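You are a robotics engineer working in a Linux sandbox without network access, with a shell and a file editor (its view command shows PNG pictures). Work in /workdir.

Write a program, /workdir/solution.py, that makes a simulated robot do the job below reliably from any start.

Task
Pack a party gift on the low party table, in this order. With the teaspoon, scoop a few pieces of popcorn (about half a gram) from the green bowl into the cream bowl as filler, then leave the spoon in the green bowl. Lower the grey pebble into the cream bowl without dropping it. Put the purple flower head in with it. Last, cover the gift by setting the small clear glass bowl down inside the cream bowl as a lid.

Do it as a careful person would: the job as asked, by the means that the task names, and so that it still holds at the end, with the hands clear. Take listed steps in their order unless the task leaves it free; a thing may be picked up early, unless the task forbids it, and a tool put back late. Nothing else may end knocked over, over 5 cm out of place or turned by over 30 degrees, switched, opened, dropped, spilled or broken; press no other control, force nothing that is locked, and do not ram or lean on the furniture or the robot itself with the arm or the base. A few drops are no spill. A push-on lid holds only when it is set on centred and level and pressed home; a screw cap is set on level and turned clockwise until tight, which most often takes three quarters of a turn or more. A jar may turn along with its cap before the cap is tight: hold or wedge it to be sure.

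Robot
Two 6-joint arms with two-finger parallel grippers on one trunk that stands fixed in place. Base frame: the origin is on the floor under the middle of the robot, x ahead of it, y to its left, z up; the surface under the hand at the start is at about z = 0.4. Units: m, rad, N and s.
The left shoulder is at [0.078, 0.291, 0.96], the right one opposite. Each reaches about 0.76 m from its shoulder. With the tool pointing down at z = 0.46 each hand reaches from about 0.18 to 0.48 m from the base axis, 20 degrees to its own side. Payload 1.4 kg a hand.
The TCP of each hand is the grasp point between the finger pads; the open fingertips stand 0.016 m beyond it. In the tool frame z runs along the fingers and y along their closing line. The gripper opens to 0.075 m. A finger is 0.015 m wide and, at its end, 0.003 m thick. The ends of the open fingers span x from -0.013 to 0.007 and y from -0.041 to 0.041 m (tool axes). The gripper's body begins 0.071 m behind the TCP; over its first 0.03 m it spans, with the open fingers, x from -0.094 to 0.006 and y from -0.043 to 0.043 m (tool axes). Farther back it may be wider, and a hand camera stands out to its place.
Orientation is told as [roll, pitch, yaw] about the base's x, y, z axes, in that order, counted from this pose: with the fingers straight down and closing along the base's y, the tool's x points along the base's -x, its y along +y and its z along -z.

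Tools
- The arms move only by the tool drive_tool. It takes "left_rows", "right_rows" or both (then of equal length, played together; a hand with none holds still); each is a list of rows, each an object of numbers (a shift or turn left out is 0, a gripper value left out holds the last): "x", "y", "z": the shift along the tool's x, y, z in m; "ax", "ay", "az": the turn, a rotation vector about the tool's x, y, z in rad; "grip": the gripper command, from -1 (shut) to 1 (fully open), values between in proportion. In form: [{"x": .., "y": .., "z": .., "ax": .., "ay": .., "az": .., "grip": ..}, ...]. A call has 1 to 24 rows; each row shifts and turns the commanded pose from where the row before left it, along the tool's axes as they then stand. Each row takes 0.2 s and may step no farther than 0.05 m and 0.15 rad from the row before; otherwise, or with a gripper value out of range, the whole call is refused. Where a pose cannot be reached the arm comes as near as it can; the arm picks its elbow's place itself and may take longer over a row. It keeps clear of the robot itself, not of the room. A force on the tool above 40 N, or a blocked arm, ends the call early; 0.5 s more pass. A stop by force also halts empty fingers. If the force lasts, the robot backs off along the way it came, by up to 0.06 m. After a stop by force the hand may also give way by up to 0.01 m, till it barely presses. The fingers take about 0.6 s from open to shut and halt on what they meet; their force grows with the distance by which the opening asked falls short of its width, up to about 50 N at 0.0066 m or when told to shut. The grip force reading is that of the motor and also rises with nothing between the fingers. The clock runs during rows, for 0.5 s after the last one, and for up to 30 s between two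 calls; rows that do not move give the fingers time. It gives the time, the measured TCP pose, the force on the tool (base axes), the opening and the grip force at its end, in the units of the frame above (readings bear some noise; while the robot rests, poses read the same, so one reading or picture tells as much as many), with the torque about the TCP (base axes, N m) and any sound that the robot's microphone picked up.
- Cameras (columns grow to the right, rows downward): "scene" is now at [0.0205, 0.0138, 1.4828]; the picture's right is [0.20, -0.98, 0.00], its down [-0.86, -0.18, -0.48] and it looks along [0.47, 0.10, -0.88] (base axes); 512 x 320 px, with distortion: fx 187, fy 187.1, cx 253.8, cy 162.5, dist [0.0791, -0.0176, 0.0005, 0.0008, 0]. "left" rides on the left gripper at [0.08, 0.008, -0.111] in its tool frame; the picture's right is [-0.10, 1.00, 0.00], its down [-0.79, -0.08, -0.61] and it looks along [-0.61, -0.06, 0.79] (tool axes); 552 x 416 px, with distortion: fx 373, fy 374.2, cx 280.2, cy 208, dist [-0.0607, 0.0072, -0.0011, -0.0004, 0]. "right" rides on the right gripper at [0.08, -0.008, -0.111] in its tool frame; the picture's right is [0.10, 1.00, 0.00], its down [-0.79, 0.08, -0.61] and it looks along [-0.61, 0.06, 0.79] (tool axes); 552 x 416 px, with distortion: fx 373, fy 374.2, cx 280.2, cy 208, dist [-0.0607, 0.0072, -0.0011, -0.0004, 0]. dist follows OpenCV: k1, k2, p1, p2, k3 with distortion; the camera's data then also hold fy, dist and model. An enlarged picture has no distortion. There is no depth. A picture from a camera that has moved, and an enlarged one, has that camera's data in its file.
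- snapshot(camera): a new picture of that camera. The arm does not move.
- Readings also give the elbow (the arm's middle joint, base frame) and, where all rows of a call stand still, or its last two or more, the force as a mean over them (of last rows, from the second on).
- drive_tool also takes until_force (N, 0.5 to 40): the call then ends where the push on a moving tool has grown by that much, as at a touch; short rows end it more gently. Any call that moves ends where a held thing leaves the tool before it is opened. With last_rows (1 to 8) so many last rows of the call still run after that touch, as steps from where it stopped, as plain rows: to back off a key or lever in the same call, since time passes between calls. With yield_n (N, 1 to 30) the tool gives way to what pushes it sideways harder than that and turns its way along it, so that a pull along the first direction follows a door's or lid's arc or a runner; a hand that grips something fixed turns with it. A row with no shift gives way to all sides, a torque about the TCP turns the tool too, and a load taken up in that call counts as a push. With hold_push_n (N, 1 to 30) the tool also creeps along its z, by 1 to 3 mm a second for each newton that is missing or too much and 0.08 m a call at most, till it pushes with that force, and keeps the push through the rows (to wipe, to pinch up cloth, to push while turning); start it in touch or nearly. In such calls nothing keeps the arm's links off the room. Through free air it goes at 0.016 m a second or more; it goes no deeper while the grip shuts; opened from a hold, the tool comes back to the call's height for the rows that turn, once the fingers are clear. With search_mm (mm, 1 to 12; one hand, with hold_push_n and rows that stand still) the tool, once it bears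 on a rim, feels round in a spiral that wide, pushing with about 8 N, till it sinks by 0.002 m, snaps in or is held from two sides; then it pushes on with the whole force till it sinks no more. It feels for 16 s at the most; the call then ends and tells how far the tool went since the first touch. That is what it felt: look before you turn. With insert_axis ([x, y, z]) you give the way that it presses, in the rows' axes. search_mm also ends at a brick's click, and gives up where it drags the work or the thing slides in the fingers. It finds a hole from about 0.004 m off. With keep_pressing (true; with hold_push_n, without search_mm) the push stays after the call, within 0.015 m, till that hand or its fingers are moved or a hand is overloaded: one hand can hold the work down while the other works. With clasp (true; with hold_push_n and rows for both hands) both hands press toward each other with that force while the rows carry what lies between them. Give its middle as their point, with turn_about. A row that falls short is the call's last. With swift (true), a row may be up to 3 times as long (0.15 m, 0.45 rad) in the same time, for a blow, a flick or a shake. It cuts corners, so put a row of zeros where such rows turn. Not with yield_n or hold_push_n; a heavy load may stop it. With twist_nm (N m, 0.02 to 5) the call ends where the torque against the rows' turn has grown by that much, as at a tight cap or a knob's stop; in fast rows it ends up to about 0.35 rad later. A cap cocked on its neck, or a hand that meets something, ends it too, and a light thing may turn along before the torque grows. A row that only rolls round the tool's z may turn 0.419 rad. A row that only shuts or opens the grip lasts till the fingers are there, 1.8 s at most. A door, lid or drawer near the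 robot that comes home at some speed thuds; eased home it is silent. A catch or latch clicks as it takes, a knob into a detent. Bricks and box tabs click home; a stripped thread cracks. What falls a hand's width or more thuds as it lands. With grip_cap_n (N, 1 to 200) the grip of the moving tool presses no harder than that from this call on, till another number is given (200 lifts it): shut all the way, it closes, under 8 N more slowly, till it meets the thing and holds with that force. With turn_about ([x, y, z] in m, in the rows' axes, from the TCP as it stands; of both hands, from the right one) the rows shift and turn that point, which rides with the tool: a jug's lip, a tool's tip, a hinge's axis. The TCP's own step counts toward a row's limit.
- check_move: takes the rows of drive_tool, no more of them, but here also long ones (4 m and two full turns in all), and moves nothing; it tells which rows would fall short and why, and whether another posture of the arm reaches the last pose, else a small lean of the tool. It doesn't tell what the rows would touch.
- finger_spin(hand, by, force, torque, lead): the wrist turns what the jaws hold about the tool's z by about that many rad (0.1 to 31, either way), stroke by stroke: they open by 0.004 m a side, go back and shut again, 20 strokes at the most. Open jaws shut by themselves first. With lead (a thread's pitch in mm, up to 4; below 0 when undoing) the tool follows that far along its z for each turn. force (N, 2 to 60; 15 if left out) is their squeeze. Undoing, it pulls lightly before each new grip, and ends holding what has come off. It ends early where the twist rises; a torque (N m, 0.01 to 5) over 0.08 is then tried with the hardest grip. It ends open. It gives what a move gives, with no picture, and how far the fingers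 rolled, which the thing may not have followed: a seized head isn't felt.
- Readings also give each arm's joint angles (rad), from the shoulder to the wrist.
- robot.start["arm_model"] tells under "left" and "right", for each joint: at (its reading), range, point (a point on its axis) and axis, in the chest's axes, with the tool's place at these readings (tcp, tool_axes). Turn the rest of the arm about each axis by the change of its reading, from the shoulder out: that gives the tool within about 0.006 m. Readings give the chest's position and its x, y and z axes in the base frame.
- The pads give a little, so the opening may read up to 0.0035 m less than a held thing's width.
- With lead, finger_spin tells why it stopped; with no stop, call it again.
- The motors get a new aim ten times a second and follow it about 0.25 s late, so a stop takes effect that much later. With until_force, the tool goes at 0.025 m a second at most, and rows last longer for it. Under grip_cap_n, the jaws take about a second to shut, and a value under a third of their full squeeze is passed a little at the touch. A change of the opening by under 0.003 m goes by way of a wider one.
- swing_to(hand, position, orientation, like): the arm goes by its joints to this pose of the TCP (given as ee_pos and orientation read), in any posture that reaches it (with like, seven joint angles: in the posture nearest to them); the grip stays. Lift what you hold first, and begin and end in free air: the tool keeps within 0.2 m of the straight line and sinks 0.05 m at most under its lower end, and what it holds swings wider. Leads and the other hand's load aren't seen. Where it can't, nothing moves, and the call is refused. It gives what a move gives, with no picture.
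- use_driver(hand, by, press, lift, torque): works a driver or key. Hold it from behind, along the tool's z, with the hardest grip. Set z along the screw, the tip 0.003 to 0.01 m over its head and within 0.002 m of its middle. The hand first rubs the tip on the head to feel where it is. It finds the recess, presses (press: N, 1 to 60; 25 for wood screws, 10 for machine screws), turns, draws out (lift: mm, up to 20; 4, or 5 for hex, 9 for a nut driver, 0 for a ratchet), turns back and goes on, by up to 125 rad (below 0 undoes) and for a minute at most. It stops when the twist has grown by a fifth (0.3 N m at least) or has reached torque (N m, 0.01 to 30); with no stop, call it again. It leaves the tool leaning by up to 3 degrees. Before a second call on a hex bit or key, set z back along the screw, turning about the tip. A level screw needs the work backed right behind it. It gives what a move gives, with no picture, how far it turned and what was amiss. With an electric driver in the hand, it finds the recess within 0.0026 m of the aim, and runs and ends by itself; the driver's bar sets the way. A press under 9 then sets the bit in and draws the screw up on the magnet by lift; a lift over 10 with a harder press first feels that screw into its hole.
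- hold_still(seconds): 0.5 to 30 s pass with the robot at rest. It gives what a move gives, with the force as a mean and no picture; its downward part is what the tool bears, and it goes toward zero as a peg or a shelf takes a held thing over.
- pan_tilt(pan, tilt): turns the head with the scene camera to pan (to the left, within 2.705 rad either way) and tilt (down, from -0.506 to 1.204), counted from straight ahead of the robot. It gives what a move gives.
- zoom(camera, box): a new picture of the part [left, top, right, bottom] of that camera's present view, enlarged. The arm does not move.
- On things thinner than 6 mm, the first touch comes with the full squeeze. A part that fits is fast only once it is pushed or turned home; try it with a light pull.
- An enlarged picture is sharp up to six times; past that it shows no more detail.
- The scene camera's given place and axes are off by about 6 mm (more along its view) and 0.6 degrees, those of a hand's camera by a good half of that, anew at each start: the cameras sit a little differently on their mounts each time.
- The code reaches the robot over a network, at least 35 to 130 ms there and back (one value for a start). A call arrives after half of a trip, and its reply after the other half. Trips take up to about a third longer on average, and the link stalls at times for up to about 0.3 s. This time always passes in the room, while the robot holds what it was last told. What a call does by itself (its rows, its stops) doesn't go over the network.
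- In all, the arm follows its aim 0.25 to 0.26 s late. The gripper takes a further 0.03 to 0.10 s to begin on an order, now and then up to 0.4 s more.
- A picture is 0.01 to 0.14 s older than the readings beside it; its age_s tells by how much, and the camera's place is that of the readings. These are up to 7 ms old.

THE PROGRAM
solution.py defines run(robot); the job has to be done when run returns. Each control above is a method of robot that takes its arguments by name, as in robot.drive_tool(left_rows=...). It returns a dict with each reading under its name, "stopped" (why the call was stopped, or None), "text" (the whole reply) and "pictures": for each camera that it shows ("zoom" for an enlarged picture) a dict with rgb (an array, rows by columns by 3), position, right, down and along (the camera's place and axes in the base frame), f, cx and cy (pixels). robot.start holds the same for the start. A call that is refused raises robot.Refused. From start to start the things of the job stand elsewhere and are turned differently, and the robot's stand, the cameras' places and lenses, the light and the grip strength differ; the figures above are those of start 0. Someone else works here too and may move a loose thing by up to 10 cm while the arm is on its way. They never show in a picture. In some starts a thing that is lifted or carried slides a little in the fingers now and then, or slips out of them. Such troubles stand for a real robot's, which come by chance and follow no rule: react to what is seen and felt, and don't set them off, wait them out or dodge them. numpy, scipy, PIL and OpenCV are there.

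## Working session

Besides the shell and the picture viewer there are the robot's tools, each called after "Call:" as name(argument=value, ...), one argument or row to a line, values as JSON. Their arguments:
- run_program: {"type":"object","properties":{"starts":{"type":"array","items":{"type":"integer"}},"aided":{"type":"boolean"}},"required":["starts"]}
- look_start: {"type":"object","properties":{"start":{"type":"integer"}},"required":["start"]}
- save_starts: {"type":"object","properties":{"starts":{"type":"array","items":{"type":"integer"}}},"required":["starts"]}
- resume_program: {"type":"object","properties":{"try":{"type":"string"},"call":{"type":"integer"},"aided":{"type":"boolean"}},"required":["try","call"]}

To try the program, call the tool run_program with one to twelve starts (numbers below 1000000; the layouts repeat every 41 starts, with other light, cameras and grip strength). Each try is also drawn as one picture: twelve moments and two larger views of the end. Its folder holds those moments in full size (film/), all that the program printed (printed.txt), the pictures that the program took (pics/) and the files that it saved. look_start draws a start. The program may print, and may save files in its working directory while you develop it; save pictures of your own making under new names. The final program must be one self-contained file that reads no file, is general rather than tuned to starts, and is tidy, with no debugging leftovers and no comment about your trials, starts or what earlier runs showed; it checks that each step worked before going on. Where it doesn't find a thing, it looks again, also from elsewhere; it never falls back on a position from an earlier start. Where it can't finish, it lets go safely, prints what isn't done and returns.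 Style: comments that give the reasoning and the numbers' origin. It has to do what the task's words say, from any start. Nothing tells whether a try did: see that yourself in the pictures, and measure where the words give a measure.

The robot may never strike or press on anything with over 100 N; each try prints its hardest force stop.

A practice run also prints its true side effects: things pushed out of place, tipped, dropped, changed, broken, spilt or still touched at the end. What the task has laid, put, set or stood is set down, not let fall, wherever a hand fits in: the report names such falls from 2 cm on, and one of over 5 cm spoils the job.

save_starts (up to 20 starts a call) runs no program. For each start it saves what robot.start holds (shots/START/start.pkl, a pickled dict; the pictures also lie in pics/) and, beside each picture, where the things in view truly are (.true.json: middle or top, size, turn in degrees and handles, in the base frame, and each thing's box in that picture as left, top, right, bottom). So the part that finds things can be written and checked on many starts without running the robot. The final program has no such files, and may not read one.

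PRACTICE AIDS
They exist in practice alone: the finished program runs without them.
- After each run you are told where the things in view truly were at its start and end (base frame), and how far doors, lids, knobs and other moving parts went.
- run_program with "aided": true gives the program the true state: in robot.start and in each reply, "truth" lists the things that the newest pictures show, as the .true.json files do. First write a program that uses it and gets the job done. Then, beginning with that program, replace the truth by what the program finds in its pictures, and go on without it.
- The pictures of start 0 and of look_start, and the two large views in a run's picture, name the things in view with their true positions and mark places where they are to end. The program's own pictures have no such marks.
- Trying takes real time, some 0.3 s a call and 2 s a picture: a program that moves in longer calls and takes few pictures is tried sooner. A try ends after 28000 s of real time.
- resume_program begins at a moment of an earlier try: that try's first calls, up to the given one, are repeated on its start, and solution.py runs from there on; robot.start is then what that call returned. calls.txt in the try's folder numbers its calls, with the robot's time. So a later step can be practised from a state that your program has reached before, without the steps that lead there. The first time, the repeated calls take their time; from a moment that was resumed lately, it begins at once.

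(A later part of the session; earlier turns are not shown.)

```bash
cd /workdir; cat > dev/mont.py <<'E'
import sys,cv2,numpy as np
def mont(files,out,cols=3,scale=1.0,labels=None):
    ims=[cv2.imread(f) if isinstance(f,str) else f for f in files]
    ims=[cv2.resize(i,None,fx=scale,fy=scale,interpolation=cv2.INTER_CUBIC if scale>1 else cv2.INTER_AREA) for i in ims]
    h=max(i.shape[0] for i in ims);w=max(i.shape[1] for i in ims)
    rows=(len(ims)+cols-1)//cols
    M=np.zeros((rows*h,cols*w,3),np.uint8)
    for k,i in enumerate(ims):
        i=i.copy()
        lab=labels[k] if labels else (files[k].split('/')[-1] if isinstance(files[k],str) else str(k))
        cv2.putText(i,lab,(3,14),0,0.45,(0,0,0),3);cv2.putText(i,lab,(3,14),0,0.45,(0,255,255),1)
        M[k//cols*h:k//cols*h+i.shape[0],k%cols*w:k%cols*w+i.shape[1]]=i
    cv2.imwrite(out,M)
if __name__=='__main__':
    mont(sys.argv[4:],sys.argv[1],int(sys.argv[2]),float(sys.argv[3]))
E
python3 dev/mont.py /tmp/m.png 3 1 shots/{0,1,2}/pics/000_{scene,left,right}.png; python3 dev/mont.py /tmp/m2.png 3 1 shots/{13,15,21}/pics/000_{scene,left,right}.png
```

```text
(no output)
```

View /tmp/m.png

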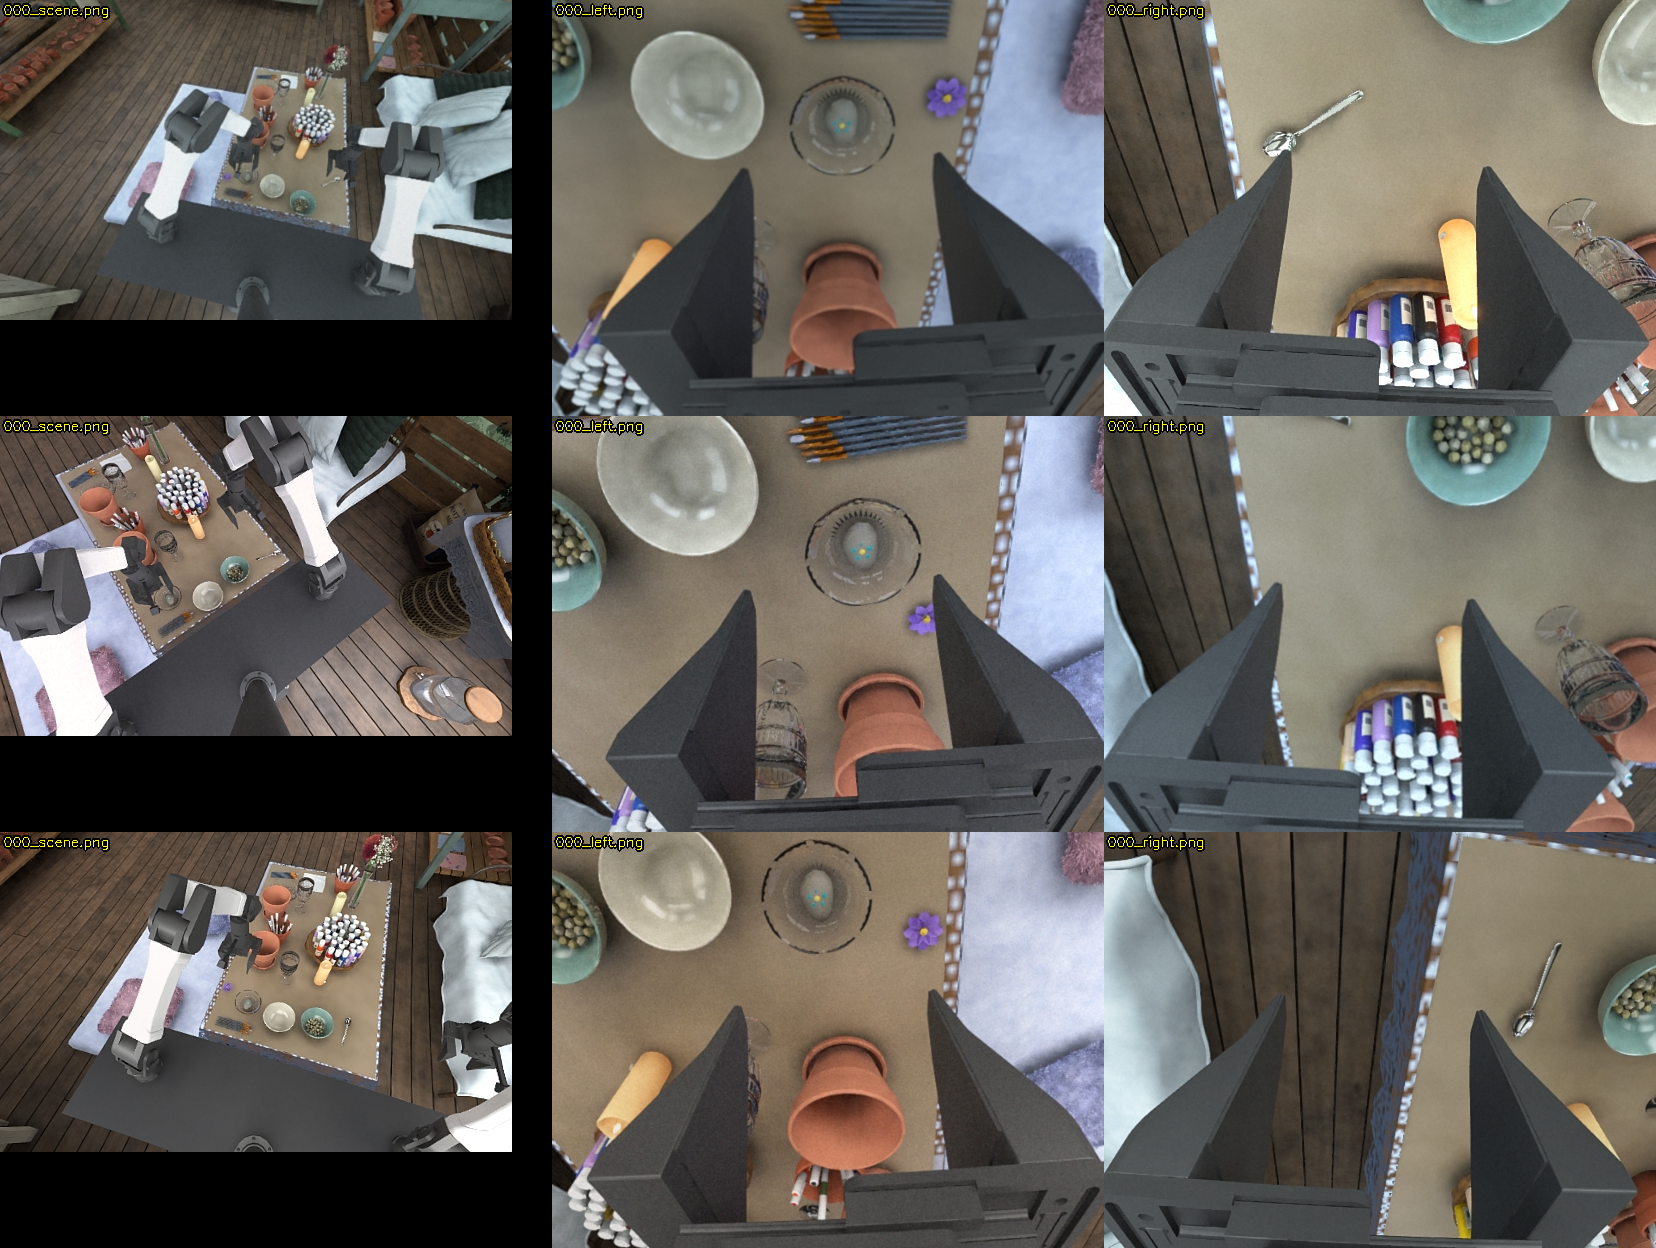

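View /tmp/m2.png

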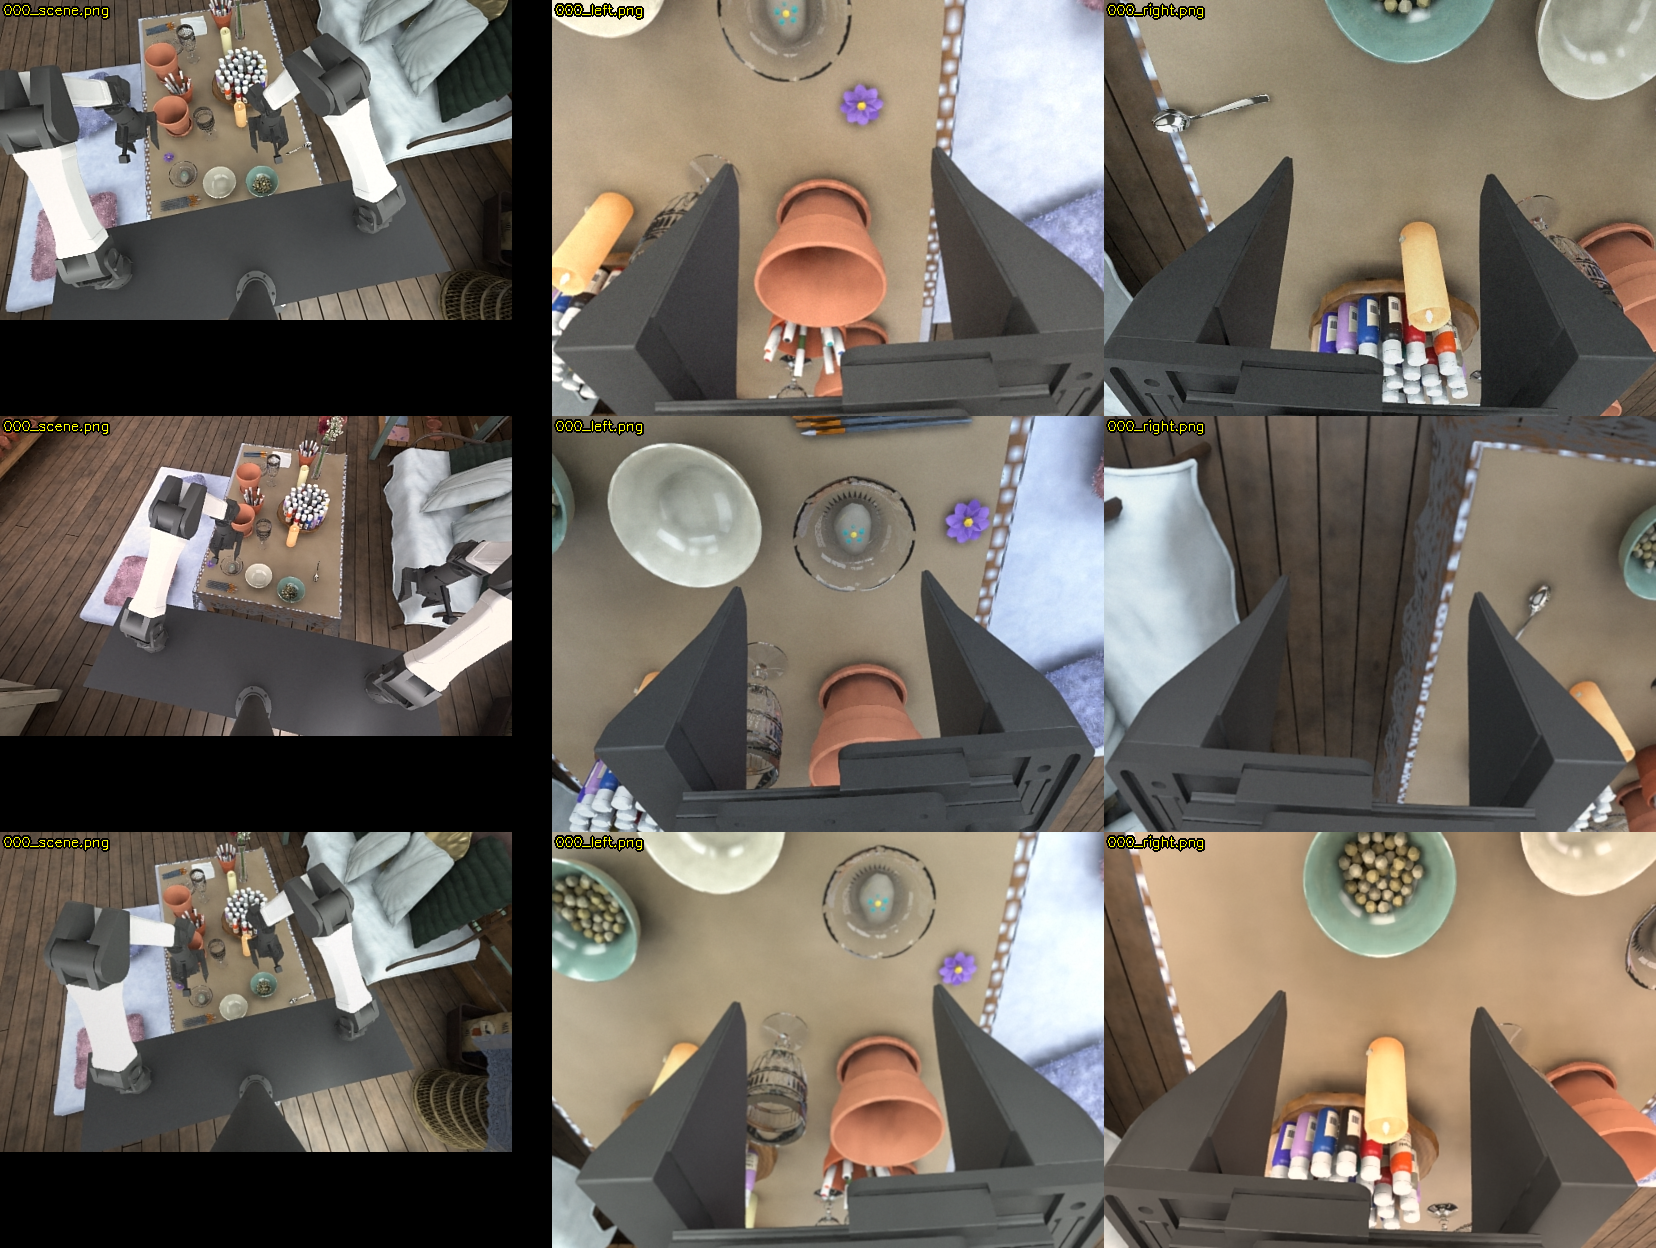

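```bash
cd /workdir; cat > dev/kin.py <<'E'
import numpy as np, pickle
from scipy.spatial.transform import Rotation as Rot
def rv(v): return Rot.from_rotvec(v).as_matrix()
class Arm:
    def __init__(s,start,side):
        m=start['arm_model'][side]
        C=np.array(start['chest axes']).T; c=np.array(start['chest position'])
        s.at=np.array(m['at']); s.rng=np.array(m['range'])
        s.pt=np.array(m['point'])@C.T+c; s.ax=np.array(m['axis'])@C.T
        s.tcp=C@np.array(m['tcp'])+c; s.R0=C@np.array(m['tool_axes']).T
    def fk(s,q,pts=False):
        R=np.eye(3);t=np.zeros(3);P=[]
        for i in range(7):
            P.append(R@s.pt[i]+t)
            if i==2: continue
            Ri=rv(s.ax[i]/np.linalg.norm(s.ax[i])*(q[i]-s.at[i]))
            t=t+R@(s.pt[i]-Ri@s.pt[i]); R=R@Ri
        if pts: return R@s.tcp+t,R@s.R0,np.array(P)
        return R@s.tcp+t,R@s.R0
E
cat > /tmp/a.py <<'E'
import sys; sys.path.insert(0,'dev')
from kin import *
from scipy.optimize import minimize
np.set_printoptions(precision=4,suppress=True,linewidth=150)
st=pickle.load(open('shots/0/start.pkl','rb'))
for side in ['left','right']:
    a=Arm(st,side)
    q=np.array([0,np.pi/2,0,np.pi/2,0,np.pi/2,0])
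    p,R,P=a.fk(q,True);print(p,R,P,sep='\n')
    for z in (0.40,0.405,0.41,0.42,0.44,0.46,0.5):
      for tip in (0,0.016):
        def f(x):
            q=np.array([0,x[0],0,x[1],x[2],np.pi/2,x[3]]);p,R=a.fk(q);return p+R[:,2]*tip,R
        r=minimize(lambda x:-f(x)[0][0],[1.9,0.8,0,0],bounds=a.rng[[1,3,4,6]],constraints={'type':'eq','fun':lambda x:f(x)[0][2]-z})
        p,R=f(r.x);print(z,tip,p,r.x,'tilt',np.degrees(np.arccos(-R[2,2])).round(1))
# check across starts
for s in range(0,40,8):
    st2=pickle.load(open(f'shots/{s}/start.pkl','rb'))
    print(st2['arm_model']['left']['range']==st['arm_model']['left']['range'])
    for side in ['left','right']:
        p,R=Arm(st,side).fk(np.array(st2[side+'_joint angles'])); print(p-st2[side+'_ee_pos'],end=' ')
E
python3 /tmp/a.py
```

```text
[0.3599 0.3    0.4747]
[[-1.0001  0.0005 -0.0002]
 [ 0.0004  1.     -0.    ]
 [ 0.0001 -0.0001 -1.    ]]
[[0.06   0.3002 0.9191]
 [0.08   0.3001 0.96  ]
 [0.08   0.3001 0.96  ]
 [0.3441 0.3001 0.96  ]
 [0.4039 0.3    0.715 ]
 [0.4435 0.3    0.641 ]
 [0.404  0.3    0.6057]]
0.4 0 [0.5506 0.2999 0.4   ] [ 2.0595  0.823  -0.4208 -0.0003] tilt 38.9
0.4 0.016 [0.582  0.2999 0.4   ] [ 2.0595  0.7693 -0.41   -0.0003] tilt 41.4
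0.405 0 [0.5596 0.2999 0.405 ] [ 2.0595  0.8024 -0.4209 -0.0003] tilt 40.1
0.405 0.016 [0.59   0.2999 0.405 ] [ 2.0595  0.751  -0.41   -0.0003] tilt 42.5
0.41 0 [0.5681 0.2999 0.41  ] [ 2.0595  0.7825 -0.4211 -0.0003] tilt 41.3
0.41 0.016 [0.5976 0.2999 0.41  ] [ 2.0595  0.7331 -0.41   -0.0003] tilt 43.5
0.42 0 [0.5841 0.2999 0.42  ] [ 2.0595  0.7445 -0.4211 -0.0003] tilt 43.5
0.42 0.016 [0.612  0.2999 0.42  ] [ 2.0595  0.6989 -0.41   -0.0003] tilt 45.4
0.44 0 [0.6126 0.2999 0.44  ] [ 2.0595  0.6744 -0.4211 -0.0003] tilt 47.5
0.44 0.016 [0.6381 0.2999 0.44  ] [ 2.0595  0.6348 -0.41   -0.0003] tilt 49.1
0.46 0 [0.6374 0.2999 0.46  ] [ 2.0595  0.6103 -0.4211 -0.0004] tilt 51.1
0.46 0.016 [0.661  0.2999 0.46  ] [ 2.0595  0.5753 -0.41   -0.0004] tilt 52.5
0.5 0 [0.6787 0.2999 0.5   ] [ 2.0595  0.4944 -0.4211 -0.0004] tilt 57.8
0.5 0.016 [0.6998 0.2998 0.5   ] [ 2.0595  0.4665 -0.41   -0.0004] tilt 58.8
[ 0.3597 -0.2999  0.4747]
[[-1.      0.0004 -0.    ]
 [ 0.0004  1.      0.    ]
 [ 0.      0.     -1.    ]]
[[ 0.0598 -0.2998  0.9191]
 [ 0.0798 -0.2998  0.96  ]
 [ 0.0798 -0.2998  0.96  ]
 [ 0.3438 -0.2999  0.96  ]
 [ 0.4037 -0.2999  0.715 ]
 [ 0.4433 -0.3     0.641 ]
 [ 0.4038 -0.2999  0.6057]]
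0.4 0 [ 0.5503 -0.3     0.4   ] [ 2.0595  0.8234 -0.4208  0.0001] tilt 38.9
0.4 0.016 [ 0.5817 -0.3     0.4   ] [ 2.0595  0.7697 -0.4101  0.0001] tilt 41.4
0.405 0 [ 0.5593 -0.3     0.405 ] [ 2.0595  0.8028 -0.421   0.0001] tilt 40.1
0.405 0.016 [ 0.5896 -0.3     0.405 ] [ 2.0595  0.7514 -0.4101  0.0001] tilt 42.4
0.41 0 [ 0.5678 -0.3     0.41  ] [ 2.0595  0.7829 -0.4211  0.0001] tilt 41.3
0.41 0.016 [ 0.5973 -0.3     0.41  ] [ 2.0595  0.7336 -0.4101  0.0001] tilt 43.5
0.42 0 [ 0.5838 -0.3     0.42  ] [ 2.0595  0.7449 -0.4212  0.0001] tilt 43.4
0.42 0.016 [ 0.6117 -0.3     0.42  ] [ 2.0595  0.6993 -0.4101  0.0002] tilt 45.4
0.44 0 [ 0.6123 -0.3     0.44  ] [ 2.0595  0.6748 -0.4212  0.0002] tilt 47.5
0.44 0.016 [ 0.6378 -0.3     0.44  ] [ 2.0595  0.6352 -0.4101  0.0002] tilt 49.1
0.46 0 [ 0.6371 -0.3     0.46  ] [ 2.0595  0.6107 -0.4212  0.0002] tilt 51.1
0.46 0.016 [ 0.6607 -0.3     0.46  ] [ 2.0595  0.5757 -0.4101  0.0002] tilt 52.5
0.5 0 [ 0.6784 -0.3001  0.5   ] [ 2.0595  0.4948 -0.4212  0.0002] tilt 57.8
0.5 0.016 [ 0.6995 -0.3001  0.5   ] [ 2.0595  0.4669 -0.4101  0.0002] tilt 58.7
True
[-0.0003  0.0002 -0.0002] [-0.0003  0.0002 -0.    ] True
[0.0003 0.0002 0.0001] [-0.0005 -0.0001  0.0002] True
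[-0.      0.0003 -0.    ] [-0.     -0.0003 -0.0001] True
[ 0.0004 -0.0002  0.0001] [-0.0008  0.0002 -0.0005] True
[-0.      0.0002 -0.0001] [ 0.0004 -0.      0.0002] 
```

```bash
cd /workdir; cat > dev/tab2.py <<'E'
import json,pickle,glob,os,numpy as np
def things(s):
    th={}
    for c in ['scene','left','right']:
        for x in json.load(open(f'shots/{s}/pics/000_{c}.true.json'))['things']:
            th[(x['name'],tuple(x['centre']))]=x
    return list(th.values())
if __name__=='__main__':
  L=np.array([.06,.3]);Rr=np.array([.06,-.3])
  for s in sorted(int(x) for x in os.listdir('shots')):
    T=things(s); g=lambda n:[t for t in T if t['name']==n]
    sp=g('teaspoon')[0]; fl=g('fresh flower head')[0]; gl=g('glass rinse bowl')[0]; b=sorted(g('snack bowl'),key=lambda t:t['centre'][1])
    d=lambda t,o:np.linalg.norm(np.array(t['centre'][:2])-o)
    h=np.array(sp['handles'][0][:2])
    oth=[(t['name'][:8],t['centre'][:2]) for t in T if t['name'] in('glass goblet','large clay pot','flameless candle')]
    print(f"{s:2d} flower {d(fl,L):.3f} glass {d(gl,L):.3f} cream L {d(b[1],L):.3f} R {d(b[1],Rr):.3f} green {d(b[0],Rr):.3f} spoon {d(sp,Rr):.3f} hdl {np.linalg.norm(h-Rr):.3f} yaw {sp['yaw']:5.0f}  fl-gl {d(fl,np.array(gl['centre'][:2])):.3f} sp-gr {d(sp,np.array(b[0]['centre'][:2])):.3f}",[(n,np.round(np.array(c)-gl['centre'][:2],3).tolist()) for n,c in oth])
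E
python3 dev/tab2.py; python3 - <<'E'
import sys; sys.path.insert(0,'/workdir/dev')
from tab2 import *
os.chdir('/workdir')
for t in things(11):
    if 'brush' not in t['name']: print(t)
E
```

```text
 0 flower 0.404 glass 0.459 cream L 0.500 R 0.477 green 0.336 spoon 0.509 hdl 0.497 yaw   -56  fl-gl 0.133 sp-gr 0.247 [('flameles', [0.233, -0.306])]
 1 flower 0.559 glass 0.459 cream L 0.451 R 0.425 green 0.372 spoon 0.352 hdl 0.353 yaw  -110  fl-gl 0.145 sp-gr 0.198 [('glass go', [0.198, -0.141]), ('flameles', [0.233, -0.306])]
 2 flower 0.492 glass 0.444 cream L 0.474 R 0.511 green 0.443 spoon 0.432 hdl 0.413 yaw    -6  fl-gl 0.143 sp-gr 0.139 [('glass go', [0.198, -0.141]), ('large cl', [0.277, 0.003])]
 3 flower 0.496 glass 0.444 cream L 0.474 R 0.511 green 0.387 spoon 0.460 hdl 0.479 yaw   179  fl-gl 0.127 sp-gr 0.196 [('flameles', [0.233, -0.306]), ('glass go', [0.198, -0.141])]
 4 flower 0.560 glass 0.444 cream L 0.474 R 0.511 green 0.408 spoon 0.355 hdl 0.366 yaw  -133  fl-gl 0.116 sp-gr 0.194 [('flameles', [0.233, -0.306]), ('glass go', [0.198, -0.141])]
 5 flower 0.489 glass 0.396 cream L 0.434 R 0.474 green 0.327 spoon 0.350 hdl 0.369 yaw   168  fl-gl 0.153 sp-gr 0.180 [('glass go', [0.198, -0.141]), ('flameles', [0.233, -0.306]), ('large cl', [0.277, 0.003])]
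 6 flower 0.524 glass 0.412 cream L 0.452 R 0.433 green 0.351 spoon 0.308 hdl 0.323 yaw   125  fl-gl 0.125 sp-gr 0.195 [('flameles', [0.233, -0.306])]
 7 flower 0.397 glass 0.444 cream L 0.410 R 0.451 green 0.436 spoon 0.350 hdl 0.359 yaw   104  fl-gl 0.140 sp-gr 0.227 [('glass go', [0.198, -0.141]), ('large cl', [0.277, 0.003]), ('flameles', [0.233, -0.306])]
 8 flower 0.535 glass 0.444 cream L 0.474 R 0.511 green 0.400 spoon 0.446 hdl 0.436 yaw    51  fl-gl 0.117 sp-gr 0.192 [('glass go', [0.198, -0.141])]
 9 flower 0.557 glass 0.459 cream L 0.504 R 0.480 green 0.365 spoon 0.511 hdl 0.514 yaw  -105  fl-gl 0.126 sp-gr 0.250 [('flameles', [0.233, -0.306]), ('glass go', [0.198, -0.141])]
10 flower 0.553 glass 0.444 cream L 0.474 R 0.511 green 0.408 spoon 0.467 hdl 0.456 yaw    57  fl-gl 0.121 sp-gr 0.183 [('glass go', [0.198, -0.141]), ('flameles', [0.233, -0.306])]
11 flower 0.423 glass 0.444 cream L 0.451 R 0.489 green 0.394 spoon 0.486 hdl 0.483 yaw   -78  fl-gl 0.137 sp-gr 0.168 [('glass go', [0.198, -0.141]), ('large cl', [0.277, 0.003])]
12 flower 0.560 glass 0.444 cream L 0.419 R 0.467 green 0.430 spoon 0.422 hdl 0.421 yaw   -94  fl-gl 0.119 sp-gr 0.203 [('glass go', [0.198, -0.141]), ('flameles', [0.233, -0.306])]
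13 flower 0.492 glass 0.385 cream L 0.372 R 0.489 green 0.336 spoon 0.412 hdl 0.408 yaw   -79  fl-gl 0.131 sp-gr 0.256 [('glass go', [0.198, -0.141]), ('large cl', [0.277, 0.003]), ('flameles', [0.233, -0.306])]
14 flower 0.554 glass 0.459 cream L 0.521 R 0.497 green 0.371 spoon 0.419 hdl 0.429 yaw   106  fl-gl 0.124 sp-gr 0.200 [('glass go', [0.198, -0.141]), ('flameles', [0.233, -0.306])]
15 flower 0.489 glass 0.484 cream L 0.492 R 0.581 green 0.441 spoon 0.557 hdl 0.575 yaw   174  fl-gl 0.128 sp-gr 0.210 [('glass go', [0.198, -0.141]), ('large cl', [0.277, 0.003])]
16 flower 0.475 glass 0.459 cream L 0.517 R 0.495 green 0.402 spoon 0.493 hdl 0.510 yaw   148  fl-gl 0.113 sp-gr 0.191 [('glass go', [0.198, -0.141])]
17 flower 0.457 glass 0.459 cream L 0.504 R 0.480 green 0.374 spoon 0.409 hdl 0.389 yaw   -23  fl-gl 0.115 sp-gr 0.227 [('glass go', [0.198, -0.141]), ('flameles', [0.233, -0.306])]
18 flower 0.539 glass 0.434 cream L 0.417 R 0.512 green 0.442 spoon 0.527 hdl 0.509 yaw    23  fl-gl 0.165 sp-gr 0.218 [('glass go', [0.198, -0.141])]
19 flower 0.438 glass 0.412 cream L 0.438 R 0.417 green 0.283 spoon 0.382 hdl 0.393 yaw  -140  fl-gl 0.149 sp-gr 0.256 [('flameles', [0.233, -0.306]), ('glass go', [0.198, -0.141])]
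20 flower 0.544 glass 0.459 cream L 0.496 R 0.475 green 0.421 spoon 0.349 hdl 0.368 yaw   175  fl-gl 0.139 sp-gr 0.223 [('flameles', [0.233, -0.306]), ('glass go', [0.198, -0.141])]
21 flower 0.484 glass 0.396 cream L 0.385 R 0.428 green 0.393 spoon 0.264 hdl 0.271 yaw   102  fl-gl 0.152 sp-gr 0.213 [('flameles', [0.233, -0.306]), ('glass go', [0.198, -0.141])]
22 flower 0.504 glass 0.444 cream L 0.482 R 0.521 green 0.416 spoon 0.305 hdl 0.289 yaw   -31  fl-gl 0.141 sp-gr 0.162 [('flameles', [0.233, -0.306]), ('glass go', [0.198, -0.141])]
23 flower 0.444 glass 0.412 cream L 0.428 R 0.390 green 0.351 spoon 0.430 hdl 0.438 yaw   109  fl-gl 0.148 sp-gr 0.196 [('glass go', [0.198, -0.141]), ('flameles', [0.233, -0.306])]
24 flower 0.552 glass 0.434 cream L 0.448 R 0.545 green 0.408 spoon 0.454 hdl 0.473 yaw   177  fl-gl 0.121 sp-gr 0.190 [('glass go', [0.198, -0.141]), ('large cl', [0.277, 0.003])]
25 flower 0.354 glass 0.412 cream L 0.467 R 0.440 green 0.337 spoon 0.446 hdl 0.436 yaw    48  fl-gl 0.133 sp-gr 0.216 [('glass go', [0.198, -0.141]), ('large cl', [0.277, 0.003]), ('flameles', [0.233, -0.306])]
26 flower 0.408 glass 0.385 cream L 0.421 R 0.532 green 0.353 spoon 0.258 hdl 0.239 yaw    -9  fl-gl 0.121 sp-gr 0.210 [('glass go', [0.198, -0.141]), ('large cl', [0.277, 0.003]), ('flameles', [0.233, -0.306])]
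27 flower 0.556 glass 0.444 cream L 0.404 R 0.458 green 0.379 spoon 0.523 hdl 0.529 yaw  -108  fl-gl 0.137 sp-gr 0.249 [('glass go', [0.198, -0.141]), ('flameles', [0.233, -0.306])]
28 flower 0.498 glass 0.385 cream L 0.416 R 0.514 green 0.359 spoon 0.303 hdl 0.322 yaw  -176  fl-gl 0.127 sp-gr 0.219 [('flameles', [0.233, -0.306])]
29 flower 0.498 glass 0.396 cream L 0.422 R 0.467 green 0.359 spoon 0.480 hdl 0.481 yaw    92  fl-gl 0.117 sp-gr 0.199 [('flameles', [0.233, -0.306])]
30 flower 0.484 glass 0.484 cream L 0.492 R 0.581 green 0.427 spoon 0.504 hdl 0.503 yaw   -77  fl-gl 0.105 sp-gr 0.191 [('glass go', [0.198, -0.141]), ('large cl', [0.277, 0.003])]
31 flower 0.444 glass 0.444 cream L 0.474 R 0.511 green 0.422 spoon 0.315 hdl 0.307 yaw   -73  fl-gl 0.126 sp-gr 0.220 [('flameles', [0.233, -0.306]), ('glass go', [0.198, -0.141])]
32 flower 0.553 glass 0.444 cream L 0.452 R 0.501 green 0.416 spoon 0.349 hdl 0.336 yaw    37  fl-gl 0.137 sp-gr 0.212 [('flameles', [0.233, -0.306]), ('glass go', [0.198, -0.141])]
33 flower 0.455 glass 0.492 cream L 0.516 R 0.550 green 0.466 spoon 0.473 hdl 0.456 yaw    21  fl-gl 0.108 sp-gr 0.201 []
34 flower 0.541 glass 0.444 cream L 0.474 R 0.511 green 0.386 spoon 0.523 hdl 0.504 yaw    -5  fl-gl 0.155 sp-gr 0.249 []
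35 flower 0.530 glass 0.444 cream L 0.485 R 0.530 green 0.414 spoon 0.347 hdl 0.366 yaw   153  fl-gl 0.153 sp-gr 0.245 [('glass go', [0.198, -0.141]), ('flameles', [0.233, -0.306])]
36 flower 0.438 glass 0.396 cream L 0.405 R 0.464 green 0.363 spoon 0.457 hdl 0.453 yaw    80  fl-gl 0.141 sp-gr 0.179 [('glass go', [0.198, -0.141]), ('large cl', [0.277, 0.003])]
37 flower 0.445 glass 0.459 cream L 0.504 R 0.480 green 0.398 spoon 0.528 hdl 0.535 yaw  -118  fl-gl 0.122 sp-gr 0.233 [('glass go', [0.198, -0.141]), ('flameles', [0.233, -0.306])]
38 flower 0.463 glass 0.492 cream L 0.505 R 0.552 green 0.419 spoon 0.405 hdl 0.412 yaw  -110  fl-gl 0.134 sp-gr 0.167 [('glass go', [0.198, -0.141]), ('large cl', [0.277, 0.003])]
39 flower 0.447 glass 0.444 cream L 0.474 R 0.511 green 0.410 spoon 0.412 hdl 0.431 yaw  -174  fl-gl 0.114 sp-gr 0.179 [('glass go', [0.198, -0.141])]
{'name': 'teaspoon', 'centre': [0.545, -0.272, 0.407], 'size': [0.14, 0.029, 0.014], 'yaw': -78.0, 'tilt': 0, 'foot_top_z': [0.4, 0.414], 'handles': [[0.541, -0.253, 0.407]], 'box': [398, 206, 478, 220]}
{'name': 'snack bowl', 'centre': [0.426, -0.154, 0.431], 'size': [0.144, 0.14, 0.061], 'yaw': 83.0, 'tilt': 0, 'foot_top_z': [0.4, 0.461], 'box': [509, 116, 566, 224]}
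{'name': 'snack bowl', 'centre': [0.421, 0.03, 0.431], 'size': [0.144, 0.14, 0.061], 'yaw': -95.0, 'tilt': 0, 'foot_top_z': [0.4, 0.461]}
{'name': 'painted pebble', 'centre': [0.491, 0.19, 0.416], 'size': [0.063, 0.041, 0.023], 'yaw': 180.0, 'tilt': 0, 'foot_top_z': [0.405, 0.428]}
{'name': 'fresh flower head', 'centre': [0.482, 0.327, 0.406], 'size': [0.048, 0.048, 0.012], 'yaw': 53.0, 'tilt': 0, 'foot_top_z': [0.4, 0.412]}
{'name': 'glass rinse bowl', 'centre': [0.49, 0.19, 0.42], 'size': [0.126, 0.12, 0.04], 'yaw': 180.0, 'tilt': 0, 'foot_top_z': [0.4, 0.44]}
{'name': 'glass goblet', 'centre': [0.688, 0.049, 0.49], 'size': [0.085, 0.085, 0.179], 'yaw': 100.0, 'tilt': 0, 'foot_top_z': [0.4, 0.579], 'box': [542, 283, 565, 310]}
{'name': 'large clay pot', 'centre': [0.767, 0.193, 0.476], 'size': [0.157, 0.157, 0.139], 'yaw': 33.0, 'tilt': 0, 'foot_top_z': [0.406, 0.545]}
{'name': 'large clay saucer', 'centre': [0.767, 0.193, 0.411], 'size': [0.136, 0.129, 0.023], 'yaw': -67.0, 'tilt': 0, 'foot_top_z': [0.4, 0.423]}
```

```bash
cd /workdir; cat > solution.py <<'E'
import time, numpy as np, pickle
def proj(pic,P):
    d=np.array(P)-pic['position']; x=d@pic['right']/(d@pic['along']); y=d@pic['down']/(d@pic['along'])
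    k=pic.get('dist',np.zeros(5)); r2=x*x+y*y; s=1+k[0]*r2+k[1]*r2*r2
    return pic['cx']+pic['f']*x*s, pic['cy']+pic.get('fy',pic['f'])*y*s
def run(robot):
    s=robot.start
    print([k for k in s]); print([k for k in dir(robot) if not k.startswith('_')])
    print(s.get('truth'))
    t=time.time()
    r=robot.pan_tilt(pan=0.0,tilt=1.15); print(time.time()-t, list(r['pictures']), r['text'])
    t=time.time()
    r=robot.snapshot(camera='scene'); print(time.time()-t, list(r['pictures']), r['text'])
    pic=r['pictures']['scene']
    for P in ([0.38,-0.2,0.43],[0.565,-0.366,0.407],[0.48,0.2,0.42]):
        u,v=proj(pic,P); t=time.time()
        r=robot.zoom(camera='scene',box=[u-32,v-20,u+32,v+20]); z=r['pictures']['zoom']
        print(time.time()-t,{k:(v if k!='rgb' else v.shape) for k,v in z.items()}, r['text'])
    t=time.time()
    r=robot.drive_tool(right_rows=[{'x':0.02,'y':0.015,'z':0.02}]*6,left_rows=[{'x':0.0,'z':0.025}]*6); print(time.time()-t, list(r['pictures']), r['text'])
    t=time.time()
    r=robot.drive_tool(right_rows=[{'x':0.0}]*6); print(time.time()-t, list(r['pictures']), r['text'])
    t=time.time()
    r=robot.hold_still(seconds=1); print(time.time()-t, list(r['pictures']), r['text'])
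    for cam,P in (('right',[0.38,-0.2,0.43]),('right',[0.565,-0.366,0.407]),('left',[0.49,0.14,0.42]),('left',[0.463,0.27,0.42])):
        pic=robot.snapshot(camera=cam)['pictures'][cam]
        u,v=proj(pic,P); u=np.clip(u,110,440);v=np.clip(v,85,330)
        t=time.time()
        r=robot.zoom(camera=cam,box=[u-110,v-83,u+110,v+83]); z=r['pictures']['zoom']
        print(time.time()-t,{k:(v if k!='rgb' else v.shape) for k,v in z.items()})
    r=robot.check_move(left_rows=[{'x':-0.2,'z':0.15}]); print(r)
    print(r.get('truth'))
E
```

```text
(no output)
```

Call:
run_program(
  starts=[0],
  aided=true,
)

```text
start 0: the program ran to its end; ended at 7 s after 17 calls; force stops 0; side effects: none; picture: runs/004_start0/film.png
truly, at the start (base frame, m): teaspoon middle [0.565, -0.366, 0.407], turned -56.0 degrees; snack bowl middle [0.381, -0.201, 0.431], turned -22.0 degrees; snack bowl middle [0.445, -0.019, 0.431], turned 3.0 degrees; painted pebble middle [0.491, 0.139, 0.416], turned 180.0 degrees; fresh flower head middle [0.463, 0.27, 0.406], turned -59.0 degrees; glass rinse bowl middle [0.49, 0.14, 0.42], turned 180.0 degrees; fine paint brush middle [0.363, 0.169, 0.403], turned -1.0 degrees; fine paint brush middle [0.371, 0.171, 0.403], turned -1.0 degrees; fine paint brush middle [0.378, 0.173, 0.403], turned 0.0 degrees; fine paint brush middle [0.385, 0.175, 0.403], turned 0.0 degrees; fine paint brush middle [0.392, 0.177, 0.403], turned 0.0 degrees; fine paint brush middle [0.356, 0.177, 0.403], turned -1.0 degrees; fine paint brush middle [0.349, 0.175, 0.403], turned -1.0 degrees; flameless candle middle [0.723, -0.166, 0.473], turned -30.0 degrees; candle switch middle [0.709, -0.192, 0.424], slid to 0.009 (shut 0.0,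 open 0.009); flip lid middle [0.81, -0.208, 0.548], turned to -0.0 degrees (shut 0.0, open 150.0)
truly, at the end (base frame, m): teaspoon middle [0.565, -0.366, 0.407], turned -56.0 degrees; snack bowl middle [0.381, -0.201, 0.431], turned -22.0 degrees; snack bowl middle [0.445, -0.019, 0.431], turned 3.0 degrees; painted pebble middle [0.491, 0.139, 0.416], turned 180.0 degrees; fresh flower head middle [0.463, 0.27, 0.406], turned -59.0 degrees; glass rinse bowl middle [0.49, 0.14, 0.42], turned 180.0 degrees; fine paint brush middle [0.371, 0.171, 0.403], turned -1.0 degrees; fine paint brush middle [0.363, 0.169, 0.403], turned -1.0 degrees; fine paint brush middle [0.378, 0.173, 0.403], turned 0.0 degrees; fine paint brush middle [0.385, 0.175, 0.403], turned 0.0 degrees; fine paint brush middle [0.392, 0.177, 0.403], turned 0.0 degrees; fine paint brush middle [0.356, 0.177, 0.403], turned -1.0 degrees; fine paint brush middle [0.349, 0.175, 0.403], turned -1.0 degrees; glass goblet middle [0.688, -0.001, 0.49], turned 100.0 degrees; flameless candle middle [0.723, -0.166, 0.473], turned -30.0 degrees; candle switch middle [0.709, -0.192, 0.424], slid to 0.009 (shut 0.0, open 0.009)
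truly, parts that move: candle switch slides from 0 (shut) to 9 (open) mm: 9 at the start, 9 to 9 on the way, 9 at the end; flip lid turns from 0 (shut) to 150 (open) degrees: -0 at the start, -0 to -0 on the way, -0 at the end
24]], 'moves': 'slides', 'axis': [0.0, 0.0, 1.0], 'now': 0.009, 'shut_open': [0.0, 0.009]}], 'pictures': {}}
[{'name': 'teaspoon', 'centre': [0.565, -0.366, 0.407], 'size': [0.14, 0.029, 0.014], 'yaw': -56.0, 'tilt': 0, 'foot_top_z': [0.4, 0.414], 'handles': [[0.554, -0.35, 0.407]]}, {'name': 'snack bowl', 'centre': [0.381, -0.201, 0.431], 'size': [0.144, 0.14, 0.061], 'yaw': -22.0, 'tilt': 0, 'foot_top_z': [0.4, 0.461]}, {'name': 'snack bowl', 'centre': [0.445, -0.019, 0.431], 'size': [0.144, 0.14, 0.061], 'yaw': 3.0, 'tilt': 0, 'foot_top_z': [0.4, 0.461]}, {'name': 'painted pebble', 'centre': [0.491, 0.139, 0.416], 'size': [0.063, 0.041, 0.023], 'yaw': 180.0, 'tilt': 0, 'foot_top_z': [0.405, 0.428]}, {'name': 'fresh flower head', 'centre': [0.463, 0.27, 0.406], 'size': [0.048, 0.048, 0.012], 'yaw': -59.0, 'tilt': 0, 'foot_top_z': [0.4, 0.412]}, {'name': 'glass rinse bowl', 'centre': [0.49, 0.14, 0.42], 'size': [0.126, 0.12, 0.04], 'yaw': 180.0, 'tilt': 0, 'foot_top_z': [0.4, 0.44]}, {'name': 'fine paint brush', 'centre': [0.371, 0.171, 0.403], 'size': [0.006, 0.005, 0.177], 'yaw': -1.0, 'tilt': 90, 'foot_top_z': [0.4, 0.405]}, {'name': 'fine paint brush', 'centre': [0.363, 0.169, 0.403], 'size': [0.006, 0.005, 0.181], 'yaw': -1.0, 'tilt': 90, 'foot_top_z': [0.4, 0.405]}, {'name': 'fine paint brush', 'centre': [0.378, 0.173, 0.403], 'size': [0.006, 0.005, 0.173], 'yaw': 0.0, 'tilt': 90, 'foot_top_z': [0.4, 0.405]}, {'name': 'fine paint brush', 'centre': [0.385, 0.175, 0.403], 'size': [0.006, 0.005, 0.169], 'yaw': 0.0, 'tilt': 90, 'foot_top_z': [0.4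, 0.405]}, {'name': 'fine paint brush', 'centre': [0.392, 0.177, 0.403], 'size': [0.006, 0.005, 0.165], 'yaw': 0.0, 'tilt': 90, 'foot_top_z': [0.4, 0.405]}, {'name': 'fine paint brush', 'centre': [0.356, 0.177, 0.403], 'size': [0.006, 0.005, 0.165], 'yaw': -1.0, 'tilt': 90, 'foot_top_z': [0.4, 0.405]}, {'name': 'fine paint brush', 'centre': [0.349, 0.175, 0.403], 'size': [0.006, 0.005, 0.169], 'yaw': -1.0, 'tilt': 90, 'foot_top_z': [0.4, 0.405]}, {'name': 'glass goblet', 'centre': [0.688, -0.001, 0.49], 'size': [0.085, 0.085, 0.179], 'yaw': 100.0, 'tilt': 0, 'foot_top_z': [0.4, 0.579]}, {'name': 'flameless candle', 'centre': [0.723, -0.166, 0.473], 'size': [0.052, 0.051, 0.147], 'yaw': -30.0, 'tilt': 0, 'foot_top_z': [0.4, 0.547]}, {'name': 'candle switch', 'centre': [0.709, -0.192, 0.424], 'handles': [[0.708, -0.193, 0.424]], 'moves': 'slides', 'axis': [0.0, 0.0, 1.0], 'now': 0.009, 'shut_open': [0.0, 0.009]}]
```

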